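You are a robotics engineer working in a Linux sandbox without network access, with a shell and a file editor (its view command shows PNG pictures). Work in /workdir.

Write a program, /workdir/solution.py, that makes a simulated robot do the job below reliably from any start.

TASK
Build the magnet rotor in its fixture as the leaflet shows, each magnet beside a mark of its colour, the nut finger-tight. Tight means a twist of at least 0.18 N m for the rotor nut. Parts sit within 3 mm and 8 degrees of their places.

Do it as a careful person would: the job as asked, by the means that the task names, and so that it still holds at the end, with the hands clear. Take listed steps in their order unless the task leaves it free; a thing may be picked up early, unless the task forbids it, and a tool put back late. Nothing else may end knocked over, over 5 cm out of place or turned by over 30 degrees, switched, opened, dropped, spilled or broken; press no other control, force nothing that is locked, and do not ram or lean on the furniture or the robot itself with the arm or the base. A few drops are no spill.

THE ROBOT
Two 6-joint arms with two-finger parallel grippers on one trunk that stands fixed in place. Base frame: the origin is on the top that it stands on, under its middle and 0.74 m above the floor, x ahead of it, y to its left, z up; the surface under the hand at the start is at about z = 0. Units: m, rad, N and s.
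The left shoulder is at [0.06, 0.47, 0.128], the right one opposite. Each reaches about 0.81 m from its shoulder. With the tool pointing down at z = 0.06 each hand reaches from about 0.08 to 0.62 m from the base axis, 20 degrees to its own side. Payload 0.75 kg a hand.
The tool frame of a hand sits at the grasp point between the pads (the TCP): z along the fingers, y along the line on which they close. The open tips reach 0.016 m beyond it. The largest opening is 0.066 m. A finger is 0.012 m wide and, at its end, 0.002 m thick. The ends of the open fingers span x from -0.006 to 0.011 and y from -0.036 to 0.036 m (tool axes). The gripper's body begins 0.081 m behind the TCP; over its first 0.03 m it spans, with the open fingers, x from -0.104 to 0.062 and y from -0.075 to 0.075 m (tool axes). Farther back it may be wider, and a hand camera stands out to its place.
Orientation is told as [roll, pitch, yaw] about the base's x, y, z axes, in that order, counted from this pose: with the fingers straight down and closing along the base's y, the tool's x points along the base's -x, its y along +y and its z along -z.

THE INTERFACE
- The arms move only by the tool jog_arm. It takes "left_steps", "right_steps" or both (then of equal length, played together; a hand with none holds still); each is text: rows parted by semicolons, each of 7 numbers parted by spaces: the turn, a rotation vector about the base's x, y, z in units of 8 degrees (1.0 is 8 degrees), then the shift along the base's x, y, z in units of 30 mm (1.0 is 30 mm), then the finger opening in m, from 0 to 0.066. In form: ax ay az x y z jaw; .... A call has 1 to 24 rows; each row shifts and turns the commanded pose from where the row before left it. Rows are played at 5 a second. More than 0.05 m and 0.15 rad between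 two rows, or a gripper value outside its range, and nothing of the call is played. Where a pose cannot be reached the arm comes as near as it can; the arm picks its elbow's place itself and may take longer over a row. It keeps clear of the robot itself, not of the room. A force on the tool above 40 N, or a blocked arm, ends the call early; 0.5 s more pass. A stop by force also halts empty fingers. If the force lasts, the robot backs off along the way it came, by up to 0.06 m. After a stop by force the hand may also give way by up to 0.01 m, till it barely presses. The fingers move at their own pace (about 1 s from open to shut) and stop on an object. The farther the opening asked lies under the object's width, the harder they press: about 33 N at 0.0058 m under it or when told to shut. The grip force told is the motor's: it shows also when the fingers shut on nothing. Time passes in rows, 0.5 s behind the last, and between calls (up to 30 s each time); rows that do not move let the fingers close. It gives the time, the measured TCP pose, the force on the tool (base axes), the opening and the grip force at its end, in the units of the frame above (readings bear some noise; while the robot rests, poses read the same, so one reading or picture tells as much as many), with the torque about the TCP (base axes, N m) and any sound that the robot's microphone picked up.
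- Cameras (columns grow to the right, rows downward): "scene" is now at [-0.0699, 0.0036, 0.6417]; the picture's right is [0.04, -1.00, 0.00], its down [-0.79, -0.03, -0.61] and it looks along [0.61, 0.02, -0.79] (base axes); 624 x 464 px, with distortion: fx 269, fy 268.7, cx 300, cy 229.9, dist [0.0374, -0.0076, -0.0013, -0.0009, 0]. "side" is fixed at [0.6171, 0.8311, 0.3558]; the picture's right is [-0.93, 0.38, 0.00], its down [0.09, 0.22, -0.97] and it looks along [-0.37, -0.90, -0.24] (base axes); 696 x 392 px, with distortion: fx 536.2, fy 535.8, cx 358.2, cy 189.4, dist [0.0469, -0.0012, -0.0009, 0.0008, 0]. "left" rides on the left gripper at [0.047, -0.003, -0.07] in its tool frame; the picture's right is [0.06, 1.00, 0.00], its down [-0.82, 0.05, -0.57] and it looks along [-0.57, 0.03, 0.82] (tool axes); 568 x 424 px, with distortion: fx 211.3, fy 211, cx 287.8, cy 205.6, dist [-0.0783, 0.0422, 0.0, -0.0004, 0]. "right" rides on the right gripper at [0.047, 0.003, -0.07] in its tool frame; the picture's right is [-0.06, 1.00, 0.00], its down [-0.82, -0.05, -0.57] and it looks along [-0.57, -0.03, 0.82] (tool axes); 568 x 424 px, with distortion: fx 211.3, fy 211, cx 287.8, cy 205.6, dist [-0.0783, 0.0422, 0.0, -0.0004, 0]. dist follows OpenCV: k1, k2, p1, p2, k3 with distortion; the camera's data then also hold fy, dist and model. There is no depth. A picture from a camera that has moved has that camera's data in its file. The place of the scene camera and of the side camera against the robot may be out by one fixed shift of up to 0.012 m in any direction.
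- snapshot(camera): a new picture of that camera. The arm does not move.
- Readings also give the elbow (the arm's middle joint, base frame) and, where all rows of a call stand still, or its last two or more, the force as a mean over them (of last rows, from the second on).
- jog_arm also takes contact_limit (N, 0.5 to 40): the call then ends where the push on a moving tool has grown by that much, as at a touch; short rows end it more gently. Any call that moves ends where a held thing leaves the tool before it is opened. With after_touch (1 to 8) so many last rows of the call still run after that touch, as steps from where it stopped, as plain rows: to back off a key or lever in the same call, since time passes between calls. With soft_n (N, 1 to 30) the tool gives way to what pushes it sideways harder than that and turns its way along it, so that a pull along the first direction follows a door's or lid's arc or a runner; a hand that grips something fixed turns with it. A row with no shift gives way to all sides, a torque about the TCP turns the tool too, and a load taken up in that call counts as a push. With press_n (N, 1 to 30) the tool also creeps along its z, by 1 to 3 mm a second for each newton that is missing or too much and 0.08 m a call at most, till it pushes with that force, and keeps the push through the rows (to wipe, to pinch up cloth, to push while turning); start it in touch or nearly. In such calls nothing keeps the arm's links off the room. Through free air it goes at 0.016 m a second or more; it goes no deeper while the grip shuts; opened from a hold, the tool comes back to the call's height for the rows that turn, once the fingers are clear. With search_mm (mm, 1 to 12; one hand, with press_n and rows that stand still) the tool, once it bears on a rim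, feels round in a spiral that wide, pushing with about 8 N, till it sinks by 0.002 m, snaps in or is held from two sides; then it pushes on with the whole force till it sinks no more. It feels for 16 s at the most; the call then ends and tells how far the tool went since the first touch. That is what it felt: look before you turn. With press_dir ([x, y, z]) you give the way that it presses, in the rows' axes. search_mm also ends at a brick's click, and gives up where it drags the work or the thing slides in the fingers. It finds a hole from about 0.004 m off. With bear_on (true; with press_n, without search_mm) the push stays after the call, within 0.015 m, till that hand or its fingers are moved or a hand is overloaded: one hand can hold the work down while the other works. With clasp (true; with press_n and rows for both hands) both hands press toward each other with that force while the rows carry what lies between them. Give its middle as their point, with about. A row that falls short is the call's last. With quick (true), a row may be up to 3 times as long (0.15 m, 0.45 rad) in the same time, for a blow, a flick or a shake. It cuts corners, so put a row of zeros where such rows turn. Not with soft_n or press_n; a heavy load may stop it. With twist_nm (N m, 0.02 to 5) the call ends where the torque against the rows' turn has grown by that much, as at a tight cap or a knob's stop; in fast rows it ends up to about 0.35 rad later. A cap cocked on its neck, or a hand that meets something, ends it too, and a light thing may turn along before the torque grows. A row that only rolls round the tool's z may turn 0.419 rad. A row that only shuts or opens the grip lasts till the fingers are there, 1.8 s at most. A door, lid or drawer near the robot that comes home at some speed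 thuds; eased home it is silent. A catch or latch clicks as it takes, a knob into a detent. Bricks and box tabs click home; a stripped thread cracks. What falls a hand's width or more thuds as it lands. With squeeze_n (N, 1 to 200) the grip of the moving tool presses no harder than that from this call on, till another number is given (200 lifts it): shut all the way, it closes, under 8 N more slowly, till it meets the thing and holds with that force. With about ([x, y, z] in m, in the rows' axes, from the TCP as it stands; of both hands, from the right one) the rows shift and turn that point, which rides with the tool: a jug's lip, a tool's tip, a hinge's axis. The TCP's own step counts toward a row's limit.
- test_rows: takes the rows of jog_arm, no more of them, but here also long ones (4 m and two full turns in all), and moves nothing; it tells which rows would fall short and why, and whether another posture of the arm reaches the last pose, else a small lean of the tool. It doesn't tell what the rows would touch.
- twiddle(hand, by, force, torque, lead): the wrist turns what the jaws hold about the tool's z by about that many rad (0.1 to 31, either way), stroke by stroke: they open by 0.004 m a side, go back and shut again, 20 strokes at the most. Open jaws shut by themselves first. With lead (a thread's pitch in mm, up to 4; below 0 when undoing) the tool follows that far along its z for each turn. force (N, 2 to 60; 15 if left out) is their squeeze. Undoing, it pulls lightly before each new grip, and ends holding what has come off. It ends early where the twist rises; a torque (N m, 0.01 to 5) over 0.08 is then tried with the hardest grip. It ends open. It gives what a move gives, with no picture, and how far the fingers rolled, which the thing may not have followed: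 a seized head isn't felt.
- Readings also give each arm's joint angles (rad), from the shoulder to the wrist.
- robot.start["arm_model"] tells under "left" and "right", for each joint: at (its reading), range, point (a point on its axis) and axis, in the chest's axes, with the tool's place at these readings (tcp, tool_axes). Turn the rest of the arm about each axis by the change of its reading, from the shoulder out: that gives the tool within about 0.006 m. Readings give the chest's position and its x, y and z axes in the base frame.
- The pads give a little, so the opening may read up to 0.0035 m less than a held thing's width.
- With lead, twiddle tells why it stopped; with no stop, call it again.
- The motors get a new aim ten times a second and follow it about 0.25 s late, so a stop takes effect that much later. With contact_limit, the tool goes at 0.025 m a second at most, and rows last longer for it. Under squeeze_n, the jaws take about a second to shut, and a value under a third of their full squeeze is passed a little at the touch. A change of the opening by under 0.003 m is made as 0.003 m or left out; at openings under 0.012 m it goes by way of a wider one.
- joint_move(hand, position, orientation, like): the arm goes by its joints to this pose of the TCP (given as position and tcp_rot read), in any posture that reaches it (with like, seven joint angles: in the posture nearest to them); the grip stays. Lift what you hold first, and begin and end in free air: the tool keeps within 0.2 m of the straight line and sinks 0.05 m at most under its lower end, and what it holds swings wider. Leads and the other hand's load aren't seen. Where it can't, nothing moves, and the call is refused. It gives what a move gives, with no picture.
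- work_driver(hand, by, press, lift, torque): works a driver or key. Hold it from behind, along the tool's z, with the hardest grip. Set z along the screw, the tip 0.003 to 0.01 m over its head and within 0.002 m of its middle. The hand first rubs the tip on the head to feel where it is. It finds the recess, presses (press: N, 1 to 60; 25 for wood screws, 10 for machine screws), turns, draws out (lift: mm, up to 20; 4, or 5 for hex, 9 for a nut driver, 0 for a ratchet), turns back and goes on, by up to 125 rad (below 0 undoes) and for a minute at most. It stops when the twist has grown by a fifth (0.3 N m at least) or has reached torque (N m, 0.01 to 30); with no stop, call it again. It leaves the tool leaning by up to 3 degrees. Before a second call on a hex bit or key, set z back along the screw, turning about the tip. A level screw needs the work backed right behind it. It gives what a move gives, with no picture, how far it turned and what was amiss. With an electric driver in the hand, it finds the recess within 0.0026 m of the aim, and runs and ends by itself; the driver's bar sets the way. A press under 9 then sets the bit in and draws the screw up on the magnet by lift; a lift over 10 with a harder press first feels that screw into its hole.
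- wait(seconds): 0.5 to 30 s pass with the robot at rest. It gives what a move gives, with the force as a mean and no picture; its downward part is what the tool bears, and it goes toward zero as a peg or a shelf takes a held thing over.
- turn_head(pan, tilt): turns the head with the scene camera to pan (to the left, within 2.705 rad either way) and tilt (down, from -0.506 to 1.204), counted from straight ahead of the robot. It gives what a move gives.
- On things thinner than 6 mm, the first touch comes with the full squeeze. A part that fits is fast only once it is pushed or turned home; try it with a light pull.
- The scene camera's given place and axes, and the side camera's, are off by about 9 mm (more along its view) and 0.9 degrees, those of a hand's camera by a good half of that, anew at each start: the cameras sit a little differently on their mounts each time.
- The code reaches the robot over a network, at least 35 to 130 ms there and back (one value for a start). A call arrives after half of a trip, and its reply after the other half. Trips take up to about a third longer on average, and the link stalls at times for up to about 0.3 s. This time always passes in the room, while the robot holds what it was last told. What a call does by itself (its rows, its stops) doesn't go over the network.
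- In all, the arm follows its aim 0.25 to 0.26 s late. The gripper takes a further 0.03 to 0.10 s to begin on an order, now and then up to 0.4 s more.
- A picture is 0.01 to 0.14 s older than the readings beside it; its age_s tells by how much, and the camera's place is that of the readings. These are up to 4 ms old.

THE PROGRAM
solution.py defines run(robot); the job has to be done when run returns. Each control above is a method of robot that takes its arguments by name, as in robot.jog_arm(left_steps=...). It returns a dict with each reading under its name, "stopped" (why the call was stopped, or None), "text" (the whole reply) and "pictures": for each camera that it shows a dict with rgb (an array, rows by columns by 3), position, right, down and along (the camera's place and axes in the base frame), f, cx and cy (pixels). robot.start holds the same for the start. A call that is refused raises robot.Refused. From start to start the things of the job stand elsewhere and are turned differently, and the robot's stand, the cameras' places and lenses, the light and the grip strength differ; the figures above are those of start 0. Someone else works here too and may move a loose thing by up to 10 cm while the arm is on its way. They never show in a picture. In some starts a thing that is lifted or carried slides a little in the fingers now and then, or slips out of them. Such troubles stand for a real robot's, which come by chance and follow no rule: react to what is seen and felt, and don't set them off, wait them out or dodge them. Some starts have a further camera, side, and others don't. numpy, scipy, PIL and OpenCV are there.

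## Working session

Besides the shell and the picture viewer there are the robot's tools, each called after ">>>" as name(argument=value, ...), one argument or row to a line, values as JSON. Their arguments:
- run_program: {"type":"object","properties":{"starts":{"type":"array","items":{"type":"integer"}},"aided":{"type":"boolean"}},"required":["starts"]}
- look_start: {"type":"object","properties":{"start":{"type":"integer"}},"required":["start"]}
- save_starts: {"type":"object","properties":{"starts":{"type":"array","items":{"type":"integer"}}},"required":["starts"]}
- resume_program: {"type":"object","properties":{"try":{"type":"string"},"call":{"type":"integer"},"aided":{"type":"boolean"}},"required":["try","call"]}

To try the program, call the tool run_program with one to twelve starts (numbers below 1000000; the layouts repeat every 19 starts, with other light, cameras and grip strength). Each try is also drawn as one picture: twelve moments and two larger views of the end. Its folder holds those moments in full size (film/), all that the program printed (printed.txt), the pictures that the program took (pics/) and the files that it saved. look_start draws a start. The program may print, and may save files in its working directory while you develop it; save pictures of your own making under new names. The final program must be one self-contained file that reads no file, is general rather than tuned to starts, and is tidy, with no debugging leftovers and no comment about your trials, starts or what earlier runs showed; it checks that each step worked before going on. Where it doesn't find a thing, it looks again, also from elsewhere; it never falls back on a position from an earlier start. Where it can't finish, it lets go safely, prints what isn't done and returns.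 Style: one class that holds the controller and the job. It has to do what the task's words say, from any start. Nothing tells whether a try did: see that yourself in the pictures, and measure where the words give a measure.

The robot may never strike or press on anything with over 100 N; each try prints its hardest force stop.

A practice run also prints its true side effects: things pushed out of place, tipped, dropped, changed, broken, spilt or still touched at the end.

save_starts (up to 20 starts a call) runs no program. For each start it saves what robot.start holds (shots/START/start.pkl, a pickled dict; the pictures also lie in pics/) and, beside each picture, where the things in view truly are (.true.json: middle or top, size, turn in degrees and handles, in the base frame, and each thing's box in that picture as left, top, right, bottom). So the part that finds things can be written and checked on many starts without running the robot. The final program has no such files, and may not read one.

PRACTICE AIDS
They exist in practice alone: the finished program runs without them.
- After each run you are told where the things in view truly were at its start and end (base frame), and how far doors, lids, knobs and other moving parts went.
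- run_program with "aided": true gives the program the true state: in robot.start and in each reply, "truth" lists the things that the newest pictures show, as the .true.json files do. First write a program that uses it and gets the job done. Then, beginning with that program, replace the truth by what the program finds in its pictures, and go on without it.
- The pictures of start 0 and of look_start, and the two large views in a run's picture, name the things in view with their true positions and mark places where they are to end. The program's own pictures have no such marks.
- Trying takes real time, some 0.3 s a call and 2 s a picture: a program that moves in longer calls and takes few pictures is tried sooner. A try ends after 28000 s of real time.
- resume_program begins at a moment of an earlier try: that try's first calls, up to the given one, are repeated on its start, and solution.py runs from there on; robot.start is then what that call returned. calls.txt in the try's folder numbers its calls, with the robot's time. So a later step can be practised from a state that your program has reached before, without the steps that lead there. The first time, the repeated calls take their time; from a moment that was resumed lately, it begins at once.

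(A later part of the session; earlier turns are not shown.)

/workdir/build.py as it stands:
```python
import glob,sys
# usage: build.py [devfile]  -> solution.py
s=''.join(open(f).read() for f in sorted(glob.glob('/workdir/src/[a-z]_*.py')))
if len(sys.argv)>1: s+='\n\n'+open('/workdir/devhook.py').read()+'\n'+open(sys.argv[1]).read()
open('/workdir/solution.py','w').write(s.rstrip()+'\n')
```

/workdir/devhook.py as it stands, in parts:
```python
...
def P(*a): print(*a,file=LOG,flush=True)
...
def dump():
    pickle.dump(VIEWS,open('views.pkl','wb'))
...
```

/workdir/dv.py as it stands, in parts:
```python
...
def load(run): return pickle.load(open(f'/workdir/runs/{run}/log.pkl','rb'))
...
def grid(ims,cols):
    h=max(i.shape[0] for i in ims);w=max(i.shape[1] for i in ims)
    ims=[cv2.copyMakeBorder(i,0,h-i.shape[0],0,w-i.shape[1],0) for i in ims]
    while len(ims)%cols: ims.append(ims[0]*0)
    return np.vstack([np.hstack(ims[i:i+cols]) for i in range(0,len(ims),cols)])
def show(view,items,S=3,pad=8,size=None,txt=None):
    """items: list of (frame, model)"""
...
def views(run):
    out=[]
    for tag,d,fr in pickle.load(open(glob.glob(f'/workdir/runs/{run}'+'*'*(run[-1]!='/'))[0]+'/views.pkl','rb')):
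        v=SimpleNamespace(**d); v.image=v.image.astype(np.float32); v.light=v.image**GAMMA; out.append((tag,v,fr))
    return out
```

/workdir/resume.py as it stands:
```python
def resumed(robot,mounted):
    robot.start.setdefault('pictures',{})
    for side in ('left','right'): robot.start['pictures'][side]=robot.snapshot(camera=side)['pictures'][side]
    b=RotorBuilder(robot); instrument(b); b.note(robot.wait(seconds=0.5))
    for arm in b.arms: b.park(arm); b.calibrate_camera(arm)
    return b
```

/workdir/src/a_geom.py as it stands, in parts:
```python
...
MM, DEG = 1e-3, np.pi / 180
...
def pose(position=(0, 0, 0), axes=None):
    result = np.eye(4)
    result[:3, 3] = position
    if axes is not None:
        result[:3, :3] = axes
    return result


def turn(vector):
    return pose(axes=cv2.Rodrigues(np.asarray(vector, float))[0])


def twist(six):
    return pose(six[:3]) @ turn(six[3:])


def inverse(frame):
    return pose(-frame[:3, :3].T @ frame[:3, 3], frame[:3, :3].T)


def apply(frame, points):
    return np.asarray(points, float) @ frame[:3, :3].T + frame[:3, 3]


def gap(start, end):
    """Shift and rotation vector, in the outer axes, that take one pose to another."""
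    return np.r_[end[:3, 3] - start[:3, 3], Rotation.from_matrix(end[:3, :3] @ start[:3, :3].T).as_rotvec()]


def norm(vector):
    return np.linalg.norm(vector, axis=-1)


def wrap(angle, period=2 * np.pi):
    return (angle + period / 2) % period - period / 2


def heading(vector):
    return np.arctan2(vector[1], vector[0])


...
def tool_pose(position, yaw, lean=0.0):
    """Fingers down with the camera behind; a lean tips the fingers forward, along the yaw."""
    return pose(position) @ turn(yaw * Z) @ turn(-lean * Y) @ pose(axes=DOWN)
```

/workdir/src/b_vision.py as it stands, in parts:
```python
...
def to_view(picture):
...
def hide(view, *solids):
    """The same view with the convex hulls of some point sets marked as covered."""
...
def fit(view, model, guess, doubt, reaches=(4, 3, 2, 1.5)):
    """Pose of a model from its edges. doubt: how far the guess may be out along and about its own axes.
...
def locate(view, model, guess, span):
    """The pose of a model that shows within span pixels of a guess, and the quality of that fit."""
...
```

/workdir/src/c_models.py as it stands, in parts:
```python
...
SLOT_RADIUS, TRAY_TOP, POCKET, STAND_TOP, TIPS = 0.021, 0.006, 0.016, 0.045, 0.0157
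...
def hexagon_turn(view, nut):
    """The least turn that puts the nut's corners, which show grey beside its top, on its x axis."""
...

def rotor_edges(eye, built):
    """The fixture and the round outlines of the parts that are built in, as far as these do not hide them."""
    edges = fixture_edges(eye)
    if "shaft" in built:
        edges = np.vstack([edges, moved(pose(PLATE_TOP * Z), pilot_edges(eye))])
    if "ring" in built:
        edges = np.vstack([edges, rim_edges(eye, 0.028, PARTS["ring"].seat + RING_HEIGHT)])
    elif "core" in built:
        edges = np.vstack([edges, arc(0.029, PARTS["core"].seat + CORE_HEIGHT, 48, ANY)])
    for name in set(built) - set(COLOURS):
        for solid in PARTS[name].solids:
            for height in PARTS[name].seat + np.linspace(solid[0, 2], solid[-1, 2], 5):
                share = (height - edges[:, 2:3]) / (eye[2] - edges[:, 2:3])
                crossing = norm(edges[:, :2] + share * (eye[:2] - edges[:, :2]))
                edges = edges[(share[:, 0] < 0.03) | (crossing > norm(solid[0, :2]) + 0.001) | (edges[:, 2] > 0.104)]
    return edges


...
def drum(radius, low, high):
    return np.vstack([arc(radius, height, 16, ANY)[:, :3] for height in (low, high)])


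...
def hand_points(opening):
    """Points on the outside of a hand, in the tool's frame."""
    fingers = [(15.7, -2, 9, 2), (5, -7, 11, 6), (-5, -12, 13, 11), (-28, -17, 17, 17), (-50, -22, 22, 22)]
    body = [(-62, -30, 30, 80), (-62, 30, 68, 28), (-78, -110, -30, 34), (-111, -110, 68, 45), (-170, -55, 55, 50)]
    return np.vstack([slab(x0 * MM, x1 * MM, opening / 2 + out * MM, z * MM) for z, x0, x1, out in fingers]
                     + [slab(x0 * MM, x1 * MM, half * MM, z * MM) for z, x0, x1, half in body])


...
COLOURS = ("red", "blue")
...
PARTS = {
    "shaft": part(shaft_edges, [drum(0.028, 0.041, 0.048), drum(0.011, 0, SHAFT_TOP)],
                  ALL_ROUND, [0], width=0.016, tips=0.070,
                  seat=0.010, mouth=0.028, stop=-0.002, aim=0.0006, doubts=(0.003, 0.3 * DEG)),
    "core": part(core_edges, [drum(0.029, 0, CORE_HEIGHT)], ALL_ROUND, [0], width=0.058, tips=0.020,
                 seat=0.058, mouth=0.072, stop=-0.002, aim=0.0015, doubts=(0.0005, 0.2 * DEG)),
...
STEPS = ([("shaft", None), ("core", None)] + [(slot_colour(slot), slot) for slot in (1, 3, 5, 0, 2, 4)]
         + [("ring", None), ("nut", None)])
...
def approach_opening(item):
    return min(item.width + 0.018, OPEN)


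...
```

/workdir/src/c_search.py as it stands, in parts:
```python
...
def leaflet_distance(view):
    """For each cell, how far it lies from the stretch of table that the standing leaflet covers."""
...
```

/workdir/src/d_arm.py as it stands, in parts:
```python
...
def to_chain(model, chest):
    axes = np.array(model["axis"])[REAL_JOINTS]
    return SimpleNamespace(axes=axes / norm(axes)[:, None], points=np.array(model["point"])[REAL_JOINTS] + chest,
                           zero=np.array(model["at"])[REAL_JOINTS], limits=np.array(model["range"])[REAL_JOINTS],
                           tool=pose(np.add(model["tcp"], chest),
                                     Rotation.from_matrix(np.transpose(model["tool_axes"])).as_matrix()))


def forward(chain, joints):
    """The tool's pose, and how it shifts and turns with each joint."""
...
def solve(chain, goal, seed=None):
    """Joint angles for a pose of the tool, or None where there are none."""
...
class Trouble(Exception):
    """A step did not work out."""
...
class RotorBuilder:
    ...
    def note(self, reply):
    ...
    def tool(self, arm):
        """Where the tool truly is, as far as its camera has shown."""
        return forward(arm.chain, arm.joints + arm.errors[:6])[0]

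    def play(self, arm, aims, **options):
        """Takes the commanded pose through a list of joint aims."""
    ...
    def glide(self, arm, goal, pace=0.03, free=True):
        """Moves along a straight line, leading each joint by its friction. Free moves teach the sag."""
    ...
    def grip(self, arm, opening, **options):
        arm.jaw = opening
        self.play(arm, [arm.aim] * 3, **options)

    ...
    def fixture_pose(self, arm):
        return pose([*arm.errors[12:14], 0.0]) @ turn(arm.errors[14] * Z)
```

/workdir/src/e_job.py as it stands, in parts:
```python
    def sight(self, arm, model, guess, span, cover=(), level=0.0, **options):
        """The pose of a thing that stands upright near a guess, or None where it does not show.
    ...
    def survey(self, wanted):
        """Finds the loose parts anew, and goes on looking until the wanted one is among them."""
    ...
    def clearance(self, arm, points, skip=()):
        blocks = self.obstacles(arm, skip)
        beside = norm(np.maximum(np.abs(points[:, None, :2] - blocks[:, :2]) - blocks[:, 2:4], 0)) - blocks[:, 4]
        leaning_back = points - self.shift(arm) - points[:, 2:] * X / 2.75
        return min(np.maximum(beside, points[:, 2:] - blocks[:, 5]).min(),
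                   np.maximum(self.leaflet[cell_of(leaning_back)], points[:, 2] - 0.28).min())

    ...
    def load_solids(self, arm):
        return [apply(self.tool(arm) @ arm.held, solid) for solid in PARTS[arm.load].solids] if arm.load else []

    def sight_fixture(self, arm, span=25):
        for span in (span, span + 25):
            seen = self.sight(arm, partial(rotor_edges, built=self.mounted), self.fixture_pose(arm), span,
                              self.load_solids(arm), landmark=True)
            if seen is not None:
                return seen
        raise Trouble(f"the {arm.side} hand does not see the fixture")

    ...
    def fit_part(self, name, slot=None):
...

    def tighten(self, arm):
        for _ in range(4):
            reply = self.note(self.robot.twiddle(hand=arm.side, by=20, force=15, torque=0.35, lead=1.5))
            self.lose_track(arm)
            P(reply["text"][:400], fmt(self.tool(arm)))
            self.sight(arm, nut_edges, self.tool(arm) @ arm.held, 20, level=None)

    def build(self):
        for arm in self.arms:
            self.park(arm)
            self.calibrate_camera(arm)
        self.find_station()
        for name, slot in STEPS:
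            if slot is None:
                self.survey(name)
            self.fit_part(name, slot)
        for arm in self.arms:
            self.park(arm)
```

View /workdir/v/a.png

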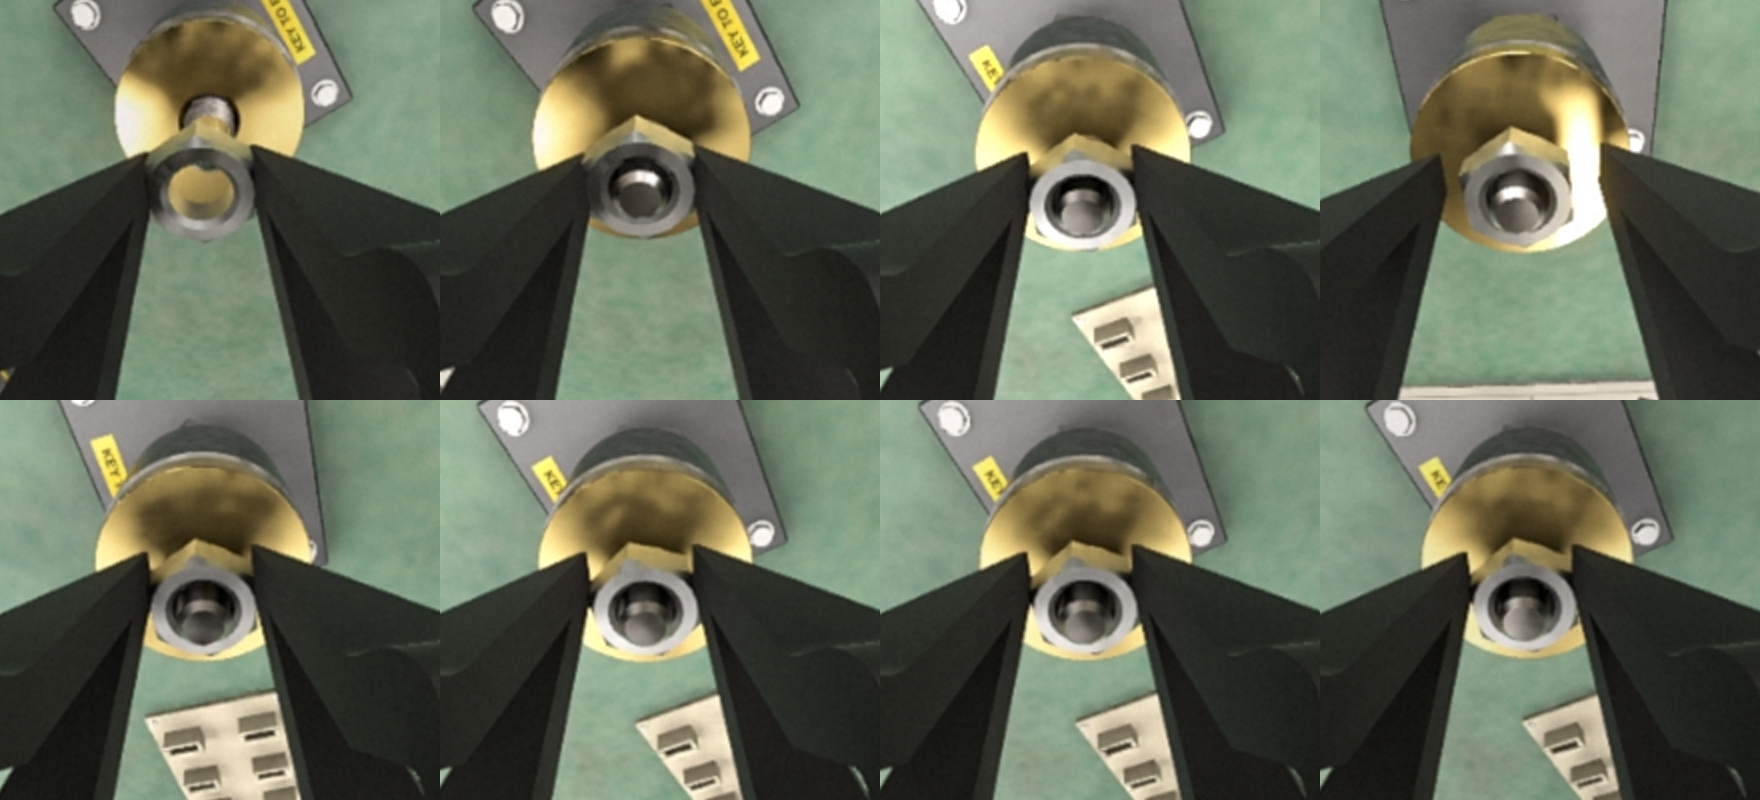

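```bash
cd /workdir; cat resume.py > d9.py; cat >> d9.py <<'E'
def run(robot):
    P(robot.start['text'][-700:]); P(robot.start['stopped']); P([k for k in robot.start]); P(robot.start['arm_model']['right']['range'])
    for by in (6.3,12,12):
        r=robot.twiddle(hand='right',by=by,force=15,torque=0.3,lead=1.5)
        P(r['time_s'],r['text'][r['text'].find('right_position'):]); P(r['stopped'])
E
python build.py d9.py
```

```text
(no output)
```

>>> resume_program(
  try="020_start11",
  call=649,
  aided=true,
)

```text
start 11: the program ran to its end; ended at 937 s after 3 calls; force stops 0; side effects: pm nut is still touched; picture: runs/021_start11/film.png
truly, at the start (base frame, m): collared shaft middle [0.436, 0.146, 0.06], turned -105.0 degrees; rotor core middle [0.376, -0.007, 0.02], turned 120.0 degrees; red magnet middle [0.199, -0.216, 0.026], turned -90.0 degrees; blue magnet middle [0.251, -0.216, 0.026], turned -90.0 degrees; red magnet middle [0.199, -0.26, 0.026], turned -90.0 degrees; blue magnet middle [0.251, -0.26, 0.026], turned -90.0 degrees; red magnet middle [0.199, -0.304, 0.026], turned -90.0 degrees; blue magnet middle [0.251, -0.304, 0.026], turned -90.0 degrees; balance ring middle [0.222, 0.046, 0.005], turned 9.0 degrees; rotor nut middle [0.418, -0.216, 0.006], turned 137.0 degrees; leaflet middle [0.598, -0.065, 0.133], turned -91.0 degrees
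truly, at the end (base frame, m): collared shaft middle [0.26, -0.05, 0.07], turned -92.0 degrees; rotor core middle [0.261, -0.05, 0.078], turned -92.0 degrees; balance ring middle [0.261, -0.05, 0.103], turned 7.0 degrees; rotor nut middle [0.261, -0.051, 0.118], turned -26.0 degrees; leaflet middle [0.598, -0.065, 0.133], turned -91.0 degrees
```

```bash
cd /workdir; cat runs/021_start11/log.txt | cut -c1-900
```

```text
 -0.6, 0.3]
left_moment: [0.02, 0.0, 0.01]
left_width: 0.066
left_finger_force: 0.0
left_joint angles: [0.255, -0.557, 0.0, 2.004, 0.003, 1.677, 0.278]
left_elbow: [-0.0442, 0.497, 0.4139]
right_position: [0.2654, -0.0566, 0.1332]
right_tcp_rot: [0.021, -0.049, -1.927]
right_wrist_force: [-2.0, -2.7, -0.6]
right_moment: [0.05, -0.04, 0.08]
right_width: 0.0235
right_finger_force: 14.8
right_joint angles: [1.121, 0.412, 0.0, 1.314, -0.024, 1.461, 3.049]
right_elbow: [0.1359, -0.3129, 0.3789]
chest position: [0.0001, 0.0, 0.1281]
chest axes: [[1.0, 0.0, 0.0], [0.0, 1.0, 0.0], [0.0, 0.0, 1.0]]
head pan, tilt: [0.0, 1.1]
fingers rolled: 2.67
strokes: 5
stopped: the arm has no room for the strokes
the arm has no room for the strokes
['stopped', 'text', 'time_s', 'left_position', 'left_tcp_rot', 'left_wrist_force', 'left_moment', 'left_width', 'left_finger_force', 'left_joint angles', 'left_elbow', 'right_position', 'right_tcp_rot', 'right_wrist_force', 'right_moment', 'right_width', 'right_finger_force', 'right_joint angles', 'right_elbow', 'chest position', 'chest axes', 'head pan, tilt', 'fingers rolled', 'strokes', 'truth', 'pictures', 'arm_model']
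[[-3.05433, 3.05433], [-1.81514, 1.22173], [0.0, 0.0], [0.03491, 3.10669], [-3.05433, 3.05433], [-1.8326, 2.19911], [-3.05433, 3.05433]]
851.3 right_position: [0.265, -0.0568, 0.1329]
right_tcp_rot: [-0.009, -0.061, -1.325]
right_wrist_force: [-4.6, -11.0, -3.2]
right_mean force: [-5.64, -11.56, -3.94]
right_moment: [0.28, -0.14, 0.06]
right_width: 0.0371
right_finger_force: 0.1
right_joint angles: [1.124, 0.414, 0.0, 1.311, -0.031, 1.468, 2.452]
right_elbow: [0.1359, -0.3121, 0.379]
chest position: [0.0001, 0.0, 0.1281]
chest axes: [[1.0, 0.0, 0.0], [0.0, 1.0, 0.0], [0.0, 0.0, 1.0]]
head pan, tilt: [0.0, 1.1]
fingers rolled: 6.301
strokes: 4
None
912.6 right_position: [0.2652, -0.0565, 0.132]
right_tcp_rot: [0.019, -0.057, -1.901]
right_wrist_force: [-2.1, -4.4, -0.8]
right_mean force: [-1.76, -4.07, -1.17]
right_moment: [0.08, -0.06, 0.01]
right_width: 0.0418
right_finger_force: 0.1
right_joint angles: [1.122, 0.417, 0.0, 1.309, -0.026, 1.47, 3.025]
right_elbow: [0.1369, -0.311, 0.378]
chest position: [0.0001, 0.0, 0.1281]
chest axes: [[1.0, 0.0, 0.0], [0.0, 1.0, 0.0], [0.0, 0.0, 1.0]]
head pan, tilt: [0.0, 1.1]
fingers rolled: 6.283
strokes: 7
None
937.4 right_position: [0.267, -0.0565, 0.1329]
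right_tcp_rot: [0.015, -0.056, -1.932]
right_wrist_force: [-2.8, -5.8, 0.0]
right_moment: [0.28, -0.2, 0.1]
right_width: 0.0269
right_finger_force: 12.3
right_joint angles: [1.115, 0.421, 0.0, 1.304, -0.021, 1.473, 3.049]
right_elbow: [0.1381, -0.3111, 0.378]
chest position: [0.0001, 0.0, 0.1281]
chest axes: [[1.0, 0.0, 0.0], [0.0, 1.0, 0.0], [0.0, 0.0, 1.0]]
head pan, tilt: [0.0, 1.1]
fingers rolled: 0.052
strokes: 3
stopped: the arm has no room for the strokes
the arm has no room for the strokes
```

```bash
cd /workdir; python - <<'E'
s=open('src/e_job.py').read()
a=s.index('    def tighten(self, arm):'); b=s.index('    def build(self):')
s=s[:a]+'''    def sight_on_rotor(self, arm, name):
        """The pose of a round part that sits on the shaft, and how high it is over its seat."""
        item, rotor = PARTS[name], self.sight_fixture(arm, spared=[name])
        view, seat = hide(self.view, apply(rotor, drum(0.006, 0.126, 0.13))), rotor @ pose(item.seat * Z)
        seen, quality = max((fit(view, item.edges, seat @ pose(height * Z), [0.0004, 0.0004, 0.002] + [0.01] * 3, (3, 2, 1.5))
                             for height in np.arange(0, item.mouth + 0.002, 0.002)), key=lambda result: result[1])
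        if quality < 0.45:
            raise Trouble(f"the {name} does not show on the shaft")
        return seen, (inverse(seat) @ seen)[2, 3]

    def roll(self, arm, angle, pace=0.14, **options):
        """Turns the last joint alone. Returns whether it got there without a stop."""
        shares = np.linspace(0, 1, int(abs(angle) / pace) + 2)[1:]
        try:
            self.play(arm, [arm.aim + share * angle * np.eye(6)[5] for share in (*shares, 1.0)], **options)
        except Trouble:
            return False
        return True

    def roll_range(self, arm):
        """The angles of the last joint between which the hand can turn where it is."""
        ends = []
        for step in (-0.1, 0.1):
            joints = arm.joints + arm.errors[:6]
            while abs(joints[5] + step) < 2.8 and self.clearance(
                    arm, apply(forward(arm.chain, joints + step * np.eye(6)[5])[0], hand_points(0.04)), PARTS) > 0.012:
                joints[5] += step
            ends.append(joints[5] - arm.errors[5])
        return ends

    def tighten(self, arm):
        """Runs the nut down in strokes, each with a new grip on its flats, until it takes the twist."""
        item = PARTS["nut"]
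        held = inverse(tool_pose((item.tips + TIPS) * Z, 0.0))
        first, last = self.roll_range(arm)
        arm.load = None
        for stroke in range(14):
            self.grip(arm, approach_opening(item))
            self.roll(arm, -np.floor((arm.joints[5] - first) / (60 * DEG) + 0.1) * 60 * DEG)
            for again in range(4):
                seen, height = self.sight_on_rotor(arm, "nut")
                nut = pose(seen[:3, 3]) @ turn(heading((self.tool(arm) @ held)[:3, 0]) * Z)
                P('stroke',stroke,f'h {height*1e3:.2f} q{self.q:.2f} hex {np.degrees(hexagon_turn(self.view,nut)):.0f}',np.round(gap(self.tool(arm)@held,nut)*[1e3,1e3,1e3,57,57,57],1))
                if norm(gap(self.tool(arm) @ held, nut)[:3]) < 0.0013:
                    break
                self.glide(arm, nut @ inverse(held), pace=0.002)
            self.grip(arm, 0.0)
            j=arm.joints[5]; w=arm.width
            free = self.roll(arm, last - arm.joints[5], twist_nm=0.2)
            P('  rolled',f'{self.last["time_s"]:.0f} {np.degrees(arm.joints[5]-j):.0f} w{w*1e3:.1f} w{arm.width*1e3:.1f}',self.stopped,arm.force,self.last[arm.side+'_moment'])
            if not free and height<0.002:
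                for k in range(14):
                    self.roll(arm,0.02); P(f'    {arm.aim[5]:.3f} {arm.joints[5]:.3f} w{arm.width*1e3:.1f}',self.last[arm.side+'_moment'],self.last['text'][self.last['text'].find('head pan'):].replace('\\n',' '))
                    if abs(self.last[arm.side+'_moment'][2])>0.7: break
                return

'''+s[b:]
s=s.replace('''    def sight_fixture(self, arm, span=25):
        for span in (span, span + 25):
            seen = self.sight(arm, partial(rotor_edges, built=self.mounted), self.fixture_pose(arm), span,
                              self.load_solids(arm), landmark=True)
''','''    def sight_fixture(self, arm, span=25, spared=()):
        for span in (span, span + 25):
            seen = self.sight(arm, partial(rotor_edges, built=self.mounted, spared=spared), self.fixture_pose(arm), span,
                              self.load_solids(arm), landmark=True)
''')
open('src/e_job.py','w').write(s)
s=open('src/c_models.py').read()
s=s.replace('''def rotor_edges(eye, built):
    """The fixture and the round outlines of the parts that are built in, as far as these do not hide them."""''','''def rotor_edges(eye, built, spared=()):
    """The fixture and the round outlines of the parts that are built in, as far as these or others do not hide them."""''')
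s=s.replace("for name in set(built) - set(COLOURS):","for name in {*built, *spared} - set(COLOURS):")
open('src/c_models.py','w').write(s)
E
cat resume.py > d9.py; cat >> d9.py <<'E'
def run(robot):
    b=resumed(robot,0)
    try:
        b.places={'fixture':np.array([.278,-.038,0]),'tray':np.array([.247,-.241,0])}
        for arm in b.arms: arm.errors[12:14]=b.places['fixture'][:2]
        b.note(robot.turn_head(pan=0,tilt=1.1)); b.leaflet=leaflet_distance(to_view(robot.snapshot(camera="scene")["pictures"]["scene"]))
        b.mounted=[n for n,_ in STEPS[:-1]]; b.slots=list(range(6))
        b.survey('nut'); b.fit_part('nut')
    except Exception: P(traceback.format_exc()[-900:]); print('FAILED',traceback.format_exc()[-200:])
    finally: dump()
E
python build.py d9.py
```

```text
(no output)
```

>>> resume_program(
  try="019_start11",
  call=597,
  aided=true,
)

```text
start 11: the program ran to its end; ended at 1301 s after 222 calls; force stops 0; side effects: none; picture: runs/022_start11/film.png
truly, at the start (base frame, m): collared shaft middle [0.436, 0.146, 0.06], turned -105.0 degrees; rotor core middle [0.376, -0.007, 0.02], turned 120.0 degrees; red magnet middle [0.199, -0.216, 0.026], turned -90.0 degrees; blue magnet middle [0.251, -0.216, 0.026], turned -90.0 degrees; red magnet middle [0.199, -0.26, 0.026], turned -90.0 degrees; blue magnet middle [0.251, -0.26, 0.026], turned -90.0 degrees; red magnet middle [0.199, -0.304, 0.026], turned -90.0 degrees; blue magnet middle [0.251, -0.304, 0.026], turned -90.0 degrees; balance ring middle [0.222, 0.046, 0.005], turned 9.0 degrees; rotor nut middle [0.418, -0.216, 0.006], turned 137.0 degrees; leaflet middle [0.598, -0.065, 0.133], turned -91.0 degrees
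truly, at the end (base frame, m): collared shaft middle [0.26, -0.05, 0.07], turned -94.0 degrees; rotor core middle [0.26, -0.05, 0.078], turned -94.0 degrees; balance ring middle [0.26, -0.051, 0.102], turned 44.0 degrees; rotor nut middle [0.26, -0.05, 0.112], turned 103.0 degrees; leaflet middle [0.598, -0.065, 0.133], turned -91.0 degrees
```

```bash
cd /workdir; tail -n +18 runs/022_start11/log.txt | cut -c1-300
```

```text
783 sink nut (0.7,-0.9,30.6|-5) (0.6,-0.6,30.5|-1) (-0.0,-0.2,30.1|-0) (0.6,1.4,29.6|3) (0.6,1.5,27.8|4) (0.2,1.1,25.6|4) (0.2,0.3,23.3|7) F10 e1.27
788 sink nut (0.2,0.3,23.3|7) (0.2,-0.1,21.0|4) (0.2,-0.1,19.6|5) (0.3,0.1,19.4|5) (-0.3,-0.4,15.8|3) F6 e1.30
791 sink nut (-0.3,-0.4,15.8|3) (0.0,0.1,14.6|4) (-0.1,-0.5,11.4|11) (0.1,-0.1,11.3|15) F16 e1.32
796 sight #9 r rotor_edges91 q0.92 [ 1.2 -1.2  0.2] [0.1 0.  0.1]
stroke 0 h 9.47 q0.16 hex 6 [ 1.7 -0.8 10.6  1.  -0.9 -0. ]
807 sight #10 r rotor_edges91 q0.94 [-0.1 -0.  -0. ] [ 0. -0.  0.]
stroke 0 h 10.07 q0.19 hex -5 [-2.   1.5 -0.5  1.6 -0.6 -0. ]
819 sight #11 r rotor_edges91 q0.93 [ 0. -0. -0.] [ 0. -0. -0.]
stroke 0 h 10.29 q0.16 hex 7 [ 1.3  1.9 -0.6  0.7 -0.6  0. ]
831 sight #12 r rotor_edges91 q0.95 [ 0. -0.  0.] [-0.  0.  0.]
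stroke 0 h 10.65 q0.31 hex -5 [ 3.2  1.8 -6.1 -0.1  0.7  0. ]
  rolled 855 332 w23.1 w23.1 None [-3.1 -7.6  0.3] [-0.07, -0.17, 0.09]
866 sight #13 r rotor_edges91 q0.93 [0. 0. 0.] [-0. -0.  0.]
stroke 1 h 8.37 q0.15 hex 21 [-1.5 -1.   3.9 -0.4 -1.3  0. ]
878 sight #14 r rotor_edges91 q0.85 [-0. -0. -0.] [ 0. -0.  0.]
stroke 1 h 9.12 q0.27 hex 19 [ 0.1  1.1 -5.2 -0.2 -0.  -0. ]
890 sight #15 r rotor_edges91 q0.89 [-0.  0.  0.] [-0.  0. -0.]
stroke 1 h 8.78 q0.16 hex 21 [ 1.   2.   7.5  0.7 -0.3 -0. ]
902 sight #16 r rotor_edges91 q0.90 [-0. -0. -0.] [ 0. -0.  0.]
stroke 1 h 9.23 q0.26 hex 17 [ 0.4 -1.  -7.8 -0.6  0.3  0. ]
  rolled 930 332 w26.5 w26.5 None [ -5.1 -12.5   0.3] [0.29, -0.21, 0.1]
942 sight #17 r rotor_edges91 q0.91 [-0.  0.  0.] [-0.  0.  0.]
stroke 2 h 6.73 q0.21 hex 14 [ 0.9  1.2  7.3  0.2 -0.5  0. ]
953 sight #18 r rotor_edges91 q0.86 [ 0. -0.  0.] [-0.  0.  0.]
stroke 2 h 7.59 q0.21 hex 4 [-1.3  0.5 -4.  -0.8  0.2 -0. ]
966 sight #19 r rotor_edges91 q0.88 [-0. -0. -0.] [ 0. -0. -0.]
stroke 2 h 7.49 q0.19 hex 11 [-2.4  1.7  3.3  0.1 -0.4  0. ]
978 sight #20 r rotor_edges91 q0.88 [ 0. -0. -0.] [ 0. -0.  0.]
stroke 2 h 7.74 q0.20 hex -4 [ 1.5  2.5 -3.4 -0.1  0.2  0. ]
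  rolled 1001 333 w23.1 w23.1 None [ -5.4 -13.1  -0.7] [0.3, -0.25, 0.03]
1013 sight #21 r rotor_edges91 q0.83 [-0.  0.  0.] [-0.  0. -0.]
stroke 3 h 5.69 q0.13 hex 19 [ 2.7  0.1  3.4 -0.7 -0.3  0. ]
1024 sight #22 r rotor_edges91 q0.90 [-0. -0. -0.] [ 0. -0. -0.]
stroke 3 h 5.87 q0.12 hex 22 [-3.   0.7  1.9  0.2 -0.5  0. ]
1036 sight #23 r rotor_edges91 q0.83 [-0.  0.  0.] [-0.  0. -0.]
stroke 3 h 6.60 q0.16 hex 24 [ 0.5  1.7 -3.8 -1.   0.3 -0. ]
1049 sight #24 r rotor_edges91 q0.90 [-0. -0. -0.] [ 0. -0.  0.]
stroke 3 h 5.73 q0.24 hex 21 [ 0.3 -1.2  1.9  0.7 -0.1 -0. ]
  rolled 1072 332 w26.5 w26.5 None [ -4.9 -11.7  -0.6] [-0.02, -0.14, 0.07]
1084 sight #25 r rotor_edges91 q0.83 [-0. -0.  0.] [-0.  0. -0.]
stroke 4 h 4.57 q0.17 hex 27 [ 2.1  1.8 -1.7 -1.5  0.4 -0. ]
1095 sight #26 r rotor_edges91 q0.87 [-0.1 -0.  -0. ] [ 0. -0. -0.]
stroke 4 h 4.08 q0.15 hex -17 [-2.3  1.3  2.6  0.8 -0.5  0. ]
1107 sight #27 r rotor_edges91 q0.87 [-0. -0.  0.] [-0.  0.  0.]
stroke 4 h 4.68 q0.17 hex -3 [ 0.5  2.8 -2.7 -0.8  0.3 -0. ]
1120 sight #28 r rotor_edges91 q0.91 [-0.  0.  0.] [-0.  0. -0.]
stroke 4 h 3.99 q0.31 hex -30 [ 2.  -2.4  4.2  0.8 -0.  -0. ]
  rolled 1144 333 w23.1 w23.1 None [-1.4 -2.9  0.1] [-0.27, 0.05, 0.06]
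1154 sight #29 r rotor_edges91 q0.85 [ 0.  0. -0.] [ 0. -0.  0.]
stroke 5 h 2.90 q0.10 hex 20 [ 1.7  2.4 -0.6 -0.9  0.3 -0. ]
1166 sight #30 r rotor_edges91 q0.89 [-0. -0. -0.] [ 0. -0. -0.]
stroke 5 h 2.04 q0.19 hex 20 [-1.9 -1.2  1.5  0.2 -0.7  0. ]
1178 sight #31 r rotor_edges91 q0.85 [-0. -0.  0.] [-0.  0. -0.]
stroke 5 h 3.20 q0.13 hex 25 [ 2.4  2.1 -2.9 -0.9  0.5 -0. ]
1190 sight #32 r rotor_edges91 q0.91 [0. 0. 0.] [-0.  0.  0.]
stroke 5 h 3.21 q0.21 hex 20 [-1.  -1.1  4.4  0.4 -0.  -0. ]
  rolled 1214 332 w26.5 w26.5 None [-4.7 -6.5 -0.3] [-0.13, 0.08, 0.05]
1225 sight #33 r rotor_edges91 q0.88 [ 0.  0. -0.] [ 0. -0.  0.]
stroke 6 h 1.04 q0.22 hex 28 [ 0.4  2.4 -1.7 -0.4  0.2 -0. ]
1237 sight #34 r rotor_edges91 q0.93 [-0.  0.  0.] [ 0.  0. -0.]
stroke 6 h 1.76 q0.26 hex -11 [-0.2 -2.9  2.9  0.3 -0.1 -0. ]
1249 sight #35 r rotor_edges91 q0.89 [-0.  0.  0.] [ 0. -0. -0.]
stroke 6 h 2.14 q0.11 hex 10 [-2.3  4.  -2.8 -1.1 -0.2 -0. ]
1261 sight #36 r rotor_edges91 q0.94 [0. 0. 0.] [-0. -0. -0.]
stroke 6 h 0.76 q0.29 hex -9 [ 0.9 -2.6  1.8  0.4 -0.1 -0. ]
  rolled 1280 187 w23.1 w23.1 stopped in row 24 (right hand): the torque grew by the amount asked; the commanded pose is now the measured one [-0.5 -1.4 -0.1] [-0.11, 0.04, 0.0]
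    0.214 0.206 w23.1 [0.08, 0.02, 0.13] head pan, tilt: [0.0, 1.1]
    0.234 0.217 w23.1 [-0.01, 0.12, 0.18] head pan, tilt: [0.0, 1.1]
    0.254 0.236 w22.8 [0.02, 0.01, 0.18] head pan, tilt: [0.0, 1.1]
    0.274 0.250 w22.8 [-0.02, 0.09, 0.27] head pan, tilt: [0.0, 1.1]
    0.294 0.261 w22.8 [-0.11, 0.1, 0.35] head pan, tilt: [0.0, 1.1]
    0.314 0.283 w23.1 [-0.43, 0.14, 0.26] head pan, tilt: [0.0, 1.1]
    0.334 0.289 w23.1 [0.07, 0.07, 0.42] head pan, tilt: [0.0, 1.1]
    0.354 0.307 w23.1 [0.15, 0.04, 0.46] head pan, tilt: [0.0, 1.1]
    0.374 0.321 w23.1 [-0.39, 0.24, 0.5] head pan, tilt: [0.0, 1.1]
    0.394 0.340 w23.1 [-0.38, 0.27, 0.52] head pan, tilt: [0.0, 1.1]
    0.414 0.357 w23.1 [-0.41, 0.29, 0.52] head pan, tilt: [0.0, 1.1]
    0.434 0.373 w23.1 [-0.37, 0.29, 0.55] head pan, tilt: [0.0, 1.1]
    0.454 0.389 w23.1 [-0.35, 0.31, 0.58] head pan, tilt: [0.0, 1.1]
    0.474 0.406 w23.1 [-0.36, 0.28, 0.6] head pan, tilt: [0.0, 1.1]
```

```bash
cd /workdir; cat > t15.py <<'E'
from dv import *
import time
V=views('022_start11')
for t,v,f in V[6:18]:
    if len(f)>2: print(t,f[1])
t,v,f=V[12]
t0=time.time(); fit(v,nut_edges,f[0]@pose(.117*Z),[0.0004, 0.0004, 0.002] + [0.01] * 3, (3, 2, 1.5)); print(time.time()-t0)
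t0=time.time(); locate(v,partial(rotor_edges,built=['shaft','core','ring']),f[0],25); print(time.time()-t0)
ims=[show(v,[(f[0],partial(rotor_edges,built=['shaft','core','ring'],spared=['nut']))],S=2,pad=None)[90*2:290*2,180*2:400*2] for t,v,f in V[9:37:4]]
cv2.imwrite('v/a.png',grid(ims,4))
E
python t15.py; sed -n '645,665p' runs/022_start11/calls.txt
```

```text
rotor_edges9() [ 1.10987885  0.39197161  1.26302873 -0.01018389  1.51626162  0.04359981]
rotor_edges9() [ 1.11284046  0.40677358  1.25894113 -0.01404867  1.52009834  0.04493331]
rotor_edges91 [ 1.11435663  0.43151177  1.31782013 -0.00836507  1.45868448 -2.04605436]
rotor_edges91 [ 1.11020672  0.42665502  1.28836045 -0.01682841  1.49600457  3.04927591]
rotor_edges91 [ 1.11306818  0.40697671  1.31965885 -0.00949464  1.46943689 -3.05709404]
rotor_edges91 [ 1.12314168  0.38474168  1.33564355 -0.02379154  1.45279153  3.04863651]
rotor_edges91 [ 1.10381471  0.41429184  1.32691972  0.00592155  1.44287973 -2.49757654]
rotor_edges91 [ 1.1151027   0.39300784  1.33122757 -0.01595664  1.45030764  3.04915208]
rotor_edges91 [ 1.1168076   0.40955589  1.34731179 -0.01848602  1.43380412 -3.05925481]
rotor_edges91 [ 1.11813134  0.39131197  1.32479611 -0.01799266  1.44919409  3.04843129]
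rotor_edges91 [ 1.11145976  0.40876473  1.35356074 -0.00842653  1.42408087 -2.49355812]
0.008001565933227539
0.08431315422058105
645 786.6 s jog_arm
646 787.6 s jog_arm
647 788.7 s jog_arm
648 789.8 s jog_arm
649 790.8 s jog_arm
650 792.3 s jog_arm
651 796.2 s jog_arm
652 796.3 s snapshot
653 802.1 s jog_arm
654 806.1 s jog_arm
655 807.0 s jog_arm
656 807.1 s snapshot
657 812.8 s jog_arm
658 818.2 s jog_arm
659 819.1 s jog_arm
660 819.2 s snapshot
661 824.9 s jog_arm
662 830.3 s jog_arm
663 831.2 s jog_arm
664 831.3 s snapshot
665 837.0 s jog_arm
```

View /workdir/v/a.png

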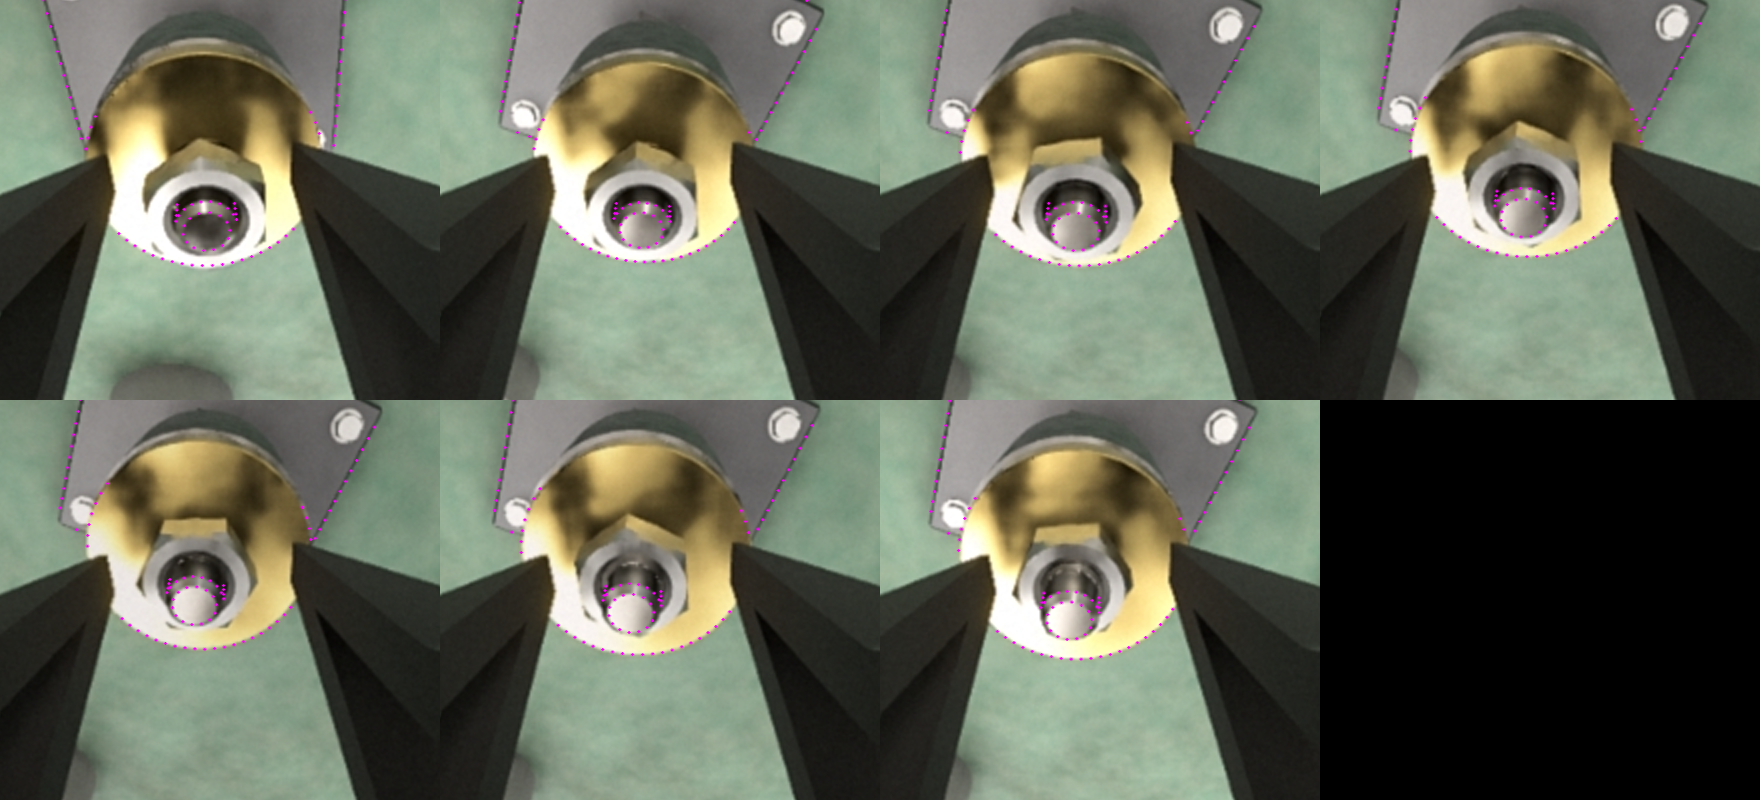

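```bash
cd /workdir; cat > t16.py <<'E'
from dv import *
st=pickle.load(open('shots/11/start.pkl','rb'))
for side in ('right','left'):
    ch=to_chain(st['arm_model'][side],st['chest position']); print(ch.axes.round(2).tolist(),ch.zero)
    for yaw in range(-180,180,30):
        g=tool_pose([.26,-.05,.13],yaw*DEG); j=solve(ch,g)
        waist = -heading(g[:3, 3] - ch.points[1])
        print(side,yaw,None if j is None else j.round(2),round(waist,2),round(wrap(heading(g[:3, 1]) - np.pi / 2 + waist),2))
E
python t16.py
```

```text
[[0.0, 0.0, 1.0], [-0.6, 0.8, 0.0], [-0.6, 0.8, 0.0], [0.78, 0.58, 0.23], [-0.6, 0.8, -0.0], [-0.01, -0.01, -1.0]] [ 0.64158 -0.15481  1.49365 -0.00122  1.81584  0.63897]
right -180 [ 1.13  0.39  1.35 -0.    1.39  4.27] -1.13 2.02
right -150 [ 1.13  0.39  1.35 -0.    1.39  3.74] -1.13 2.54
right -120 [ 1.13  0.39  1.35 -0.    1.39  3.22] -1.13 3.06
right -90 [1.13 0.39 1.35 0.   1.39 2.7 ] -1.13 -2.7
right -60 [1.13 0.39 1.35 0.   1.39 2.17] -1.13 -2.17
right -30 [1.13 0.39 1.35 0.   1.39 1.65] -1.13 -1.65
right 0 [1.13 0.39 1.35 0.   1.39 1.13] -1.13 -1.13
right 30 [1.13 0.39 1.35 0.   1.39 0.6 ] -1.13 -0.6
right 60 [ 1.13  0.39  1.35 -0.    1.39  0.08] -1.13 -0.08
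right 90 [ 1.13  0.39  1.35 -0.    1.39  5.84] -1.13 0.44
right 120 [ 1.13  0.39  1.35 -0.    1.39  5.31] -1.13 0.97
right 150 [ 1.13  0.39  1.35 -0.    1.39  4.79] -1.13 1.49
[[0.0, 0.0, -1.0], [0.0, 1.0, 0.0], [0.0, 1.0, 0.0], [-0.97, 0.0, -0.22], [0.0, 1.0, 0.0], [0.02, -0.0, 1.0]] [ 0.00209 -0.03979  1.38492 -0.00157  1.81235  0.00122]
left -180 [ 1.2   0.82  0.62 -0.    1.7  -1.94] 1.2 -1.94
left -150 [ 1.2   0.82  0.62 -0.    1.71 -1.41] 1.2 -1.41
left -120 [ 1.2   0.82  0.62 -0.    1.71 -0.89] 1.2 -0.89
left -90 [ 1.2   0.82  0.62 -0.    1.71 -0.37] 1.2 -0.37
left -60 [1.2  0.82 0.62 0.   1.71 0.16] 1.2 0.16
left -30 [1.2  0.82 0.62 0.   1.71 0.68] 1.2 0.68
left 0 [1.2  0.82 0.62 0.   1.7  1.2 ] 1.2 1.2
left 30 [1.2  0.82 0.62 0.   1.7  1.73] 1.2 1.73
left 60 [1.2  0.82 0.62 0.   1.7  2.25] 1.2 2.25
left 90 [1.2  0.82 0.62 0.   1.7  2.77] 1.2 2.77
left 120 [ 1.2   0.82  0.62 -0.    1.7  -2.99] 1.2 -2.99
left 150 [ 1.2   0.82  0.62 -0.    1.7  -2.46] 1.2 -2.46
```

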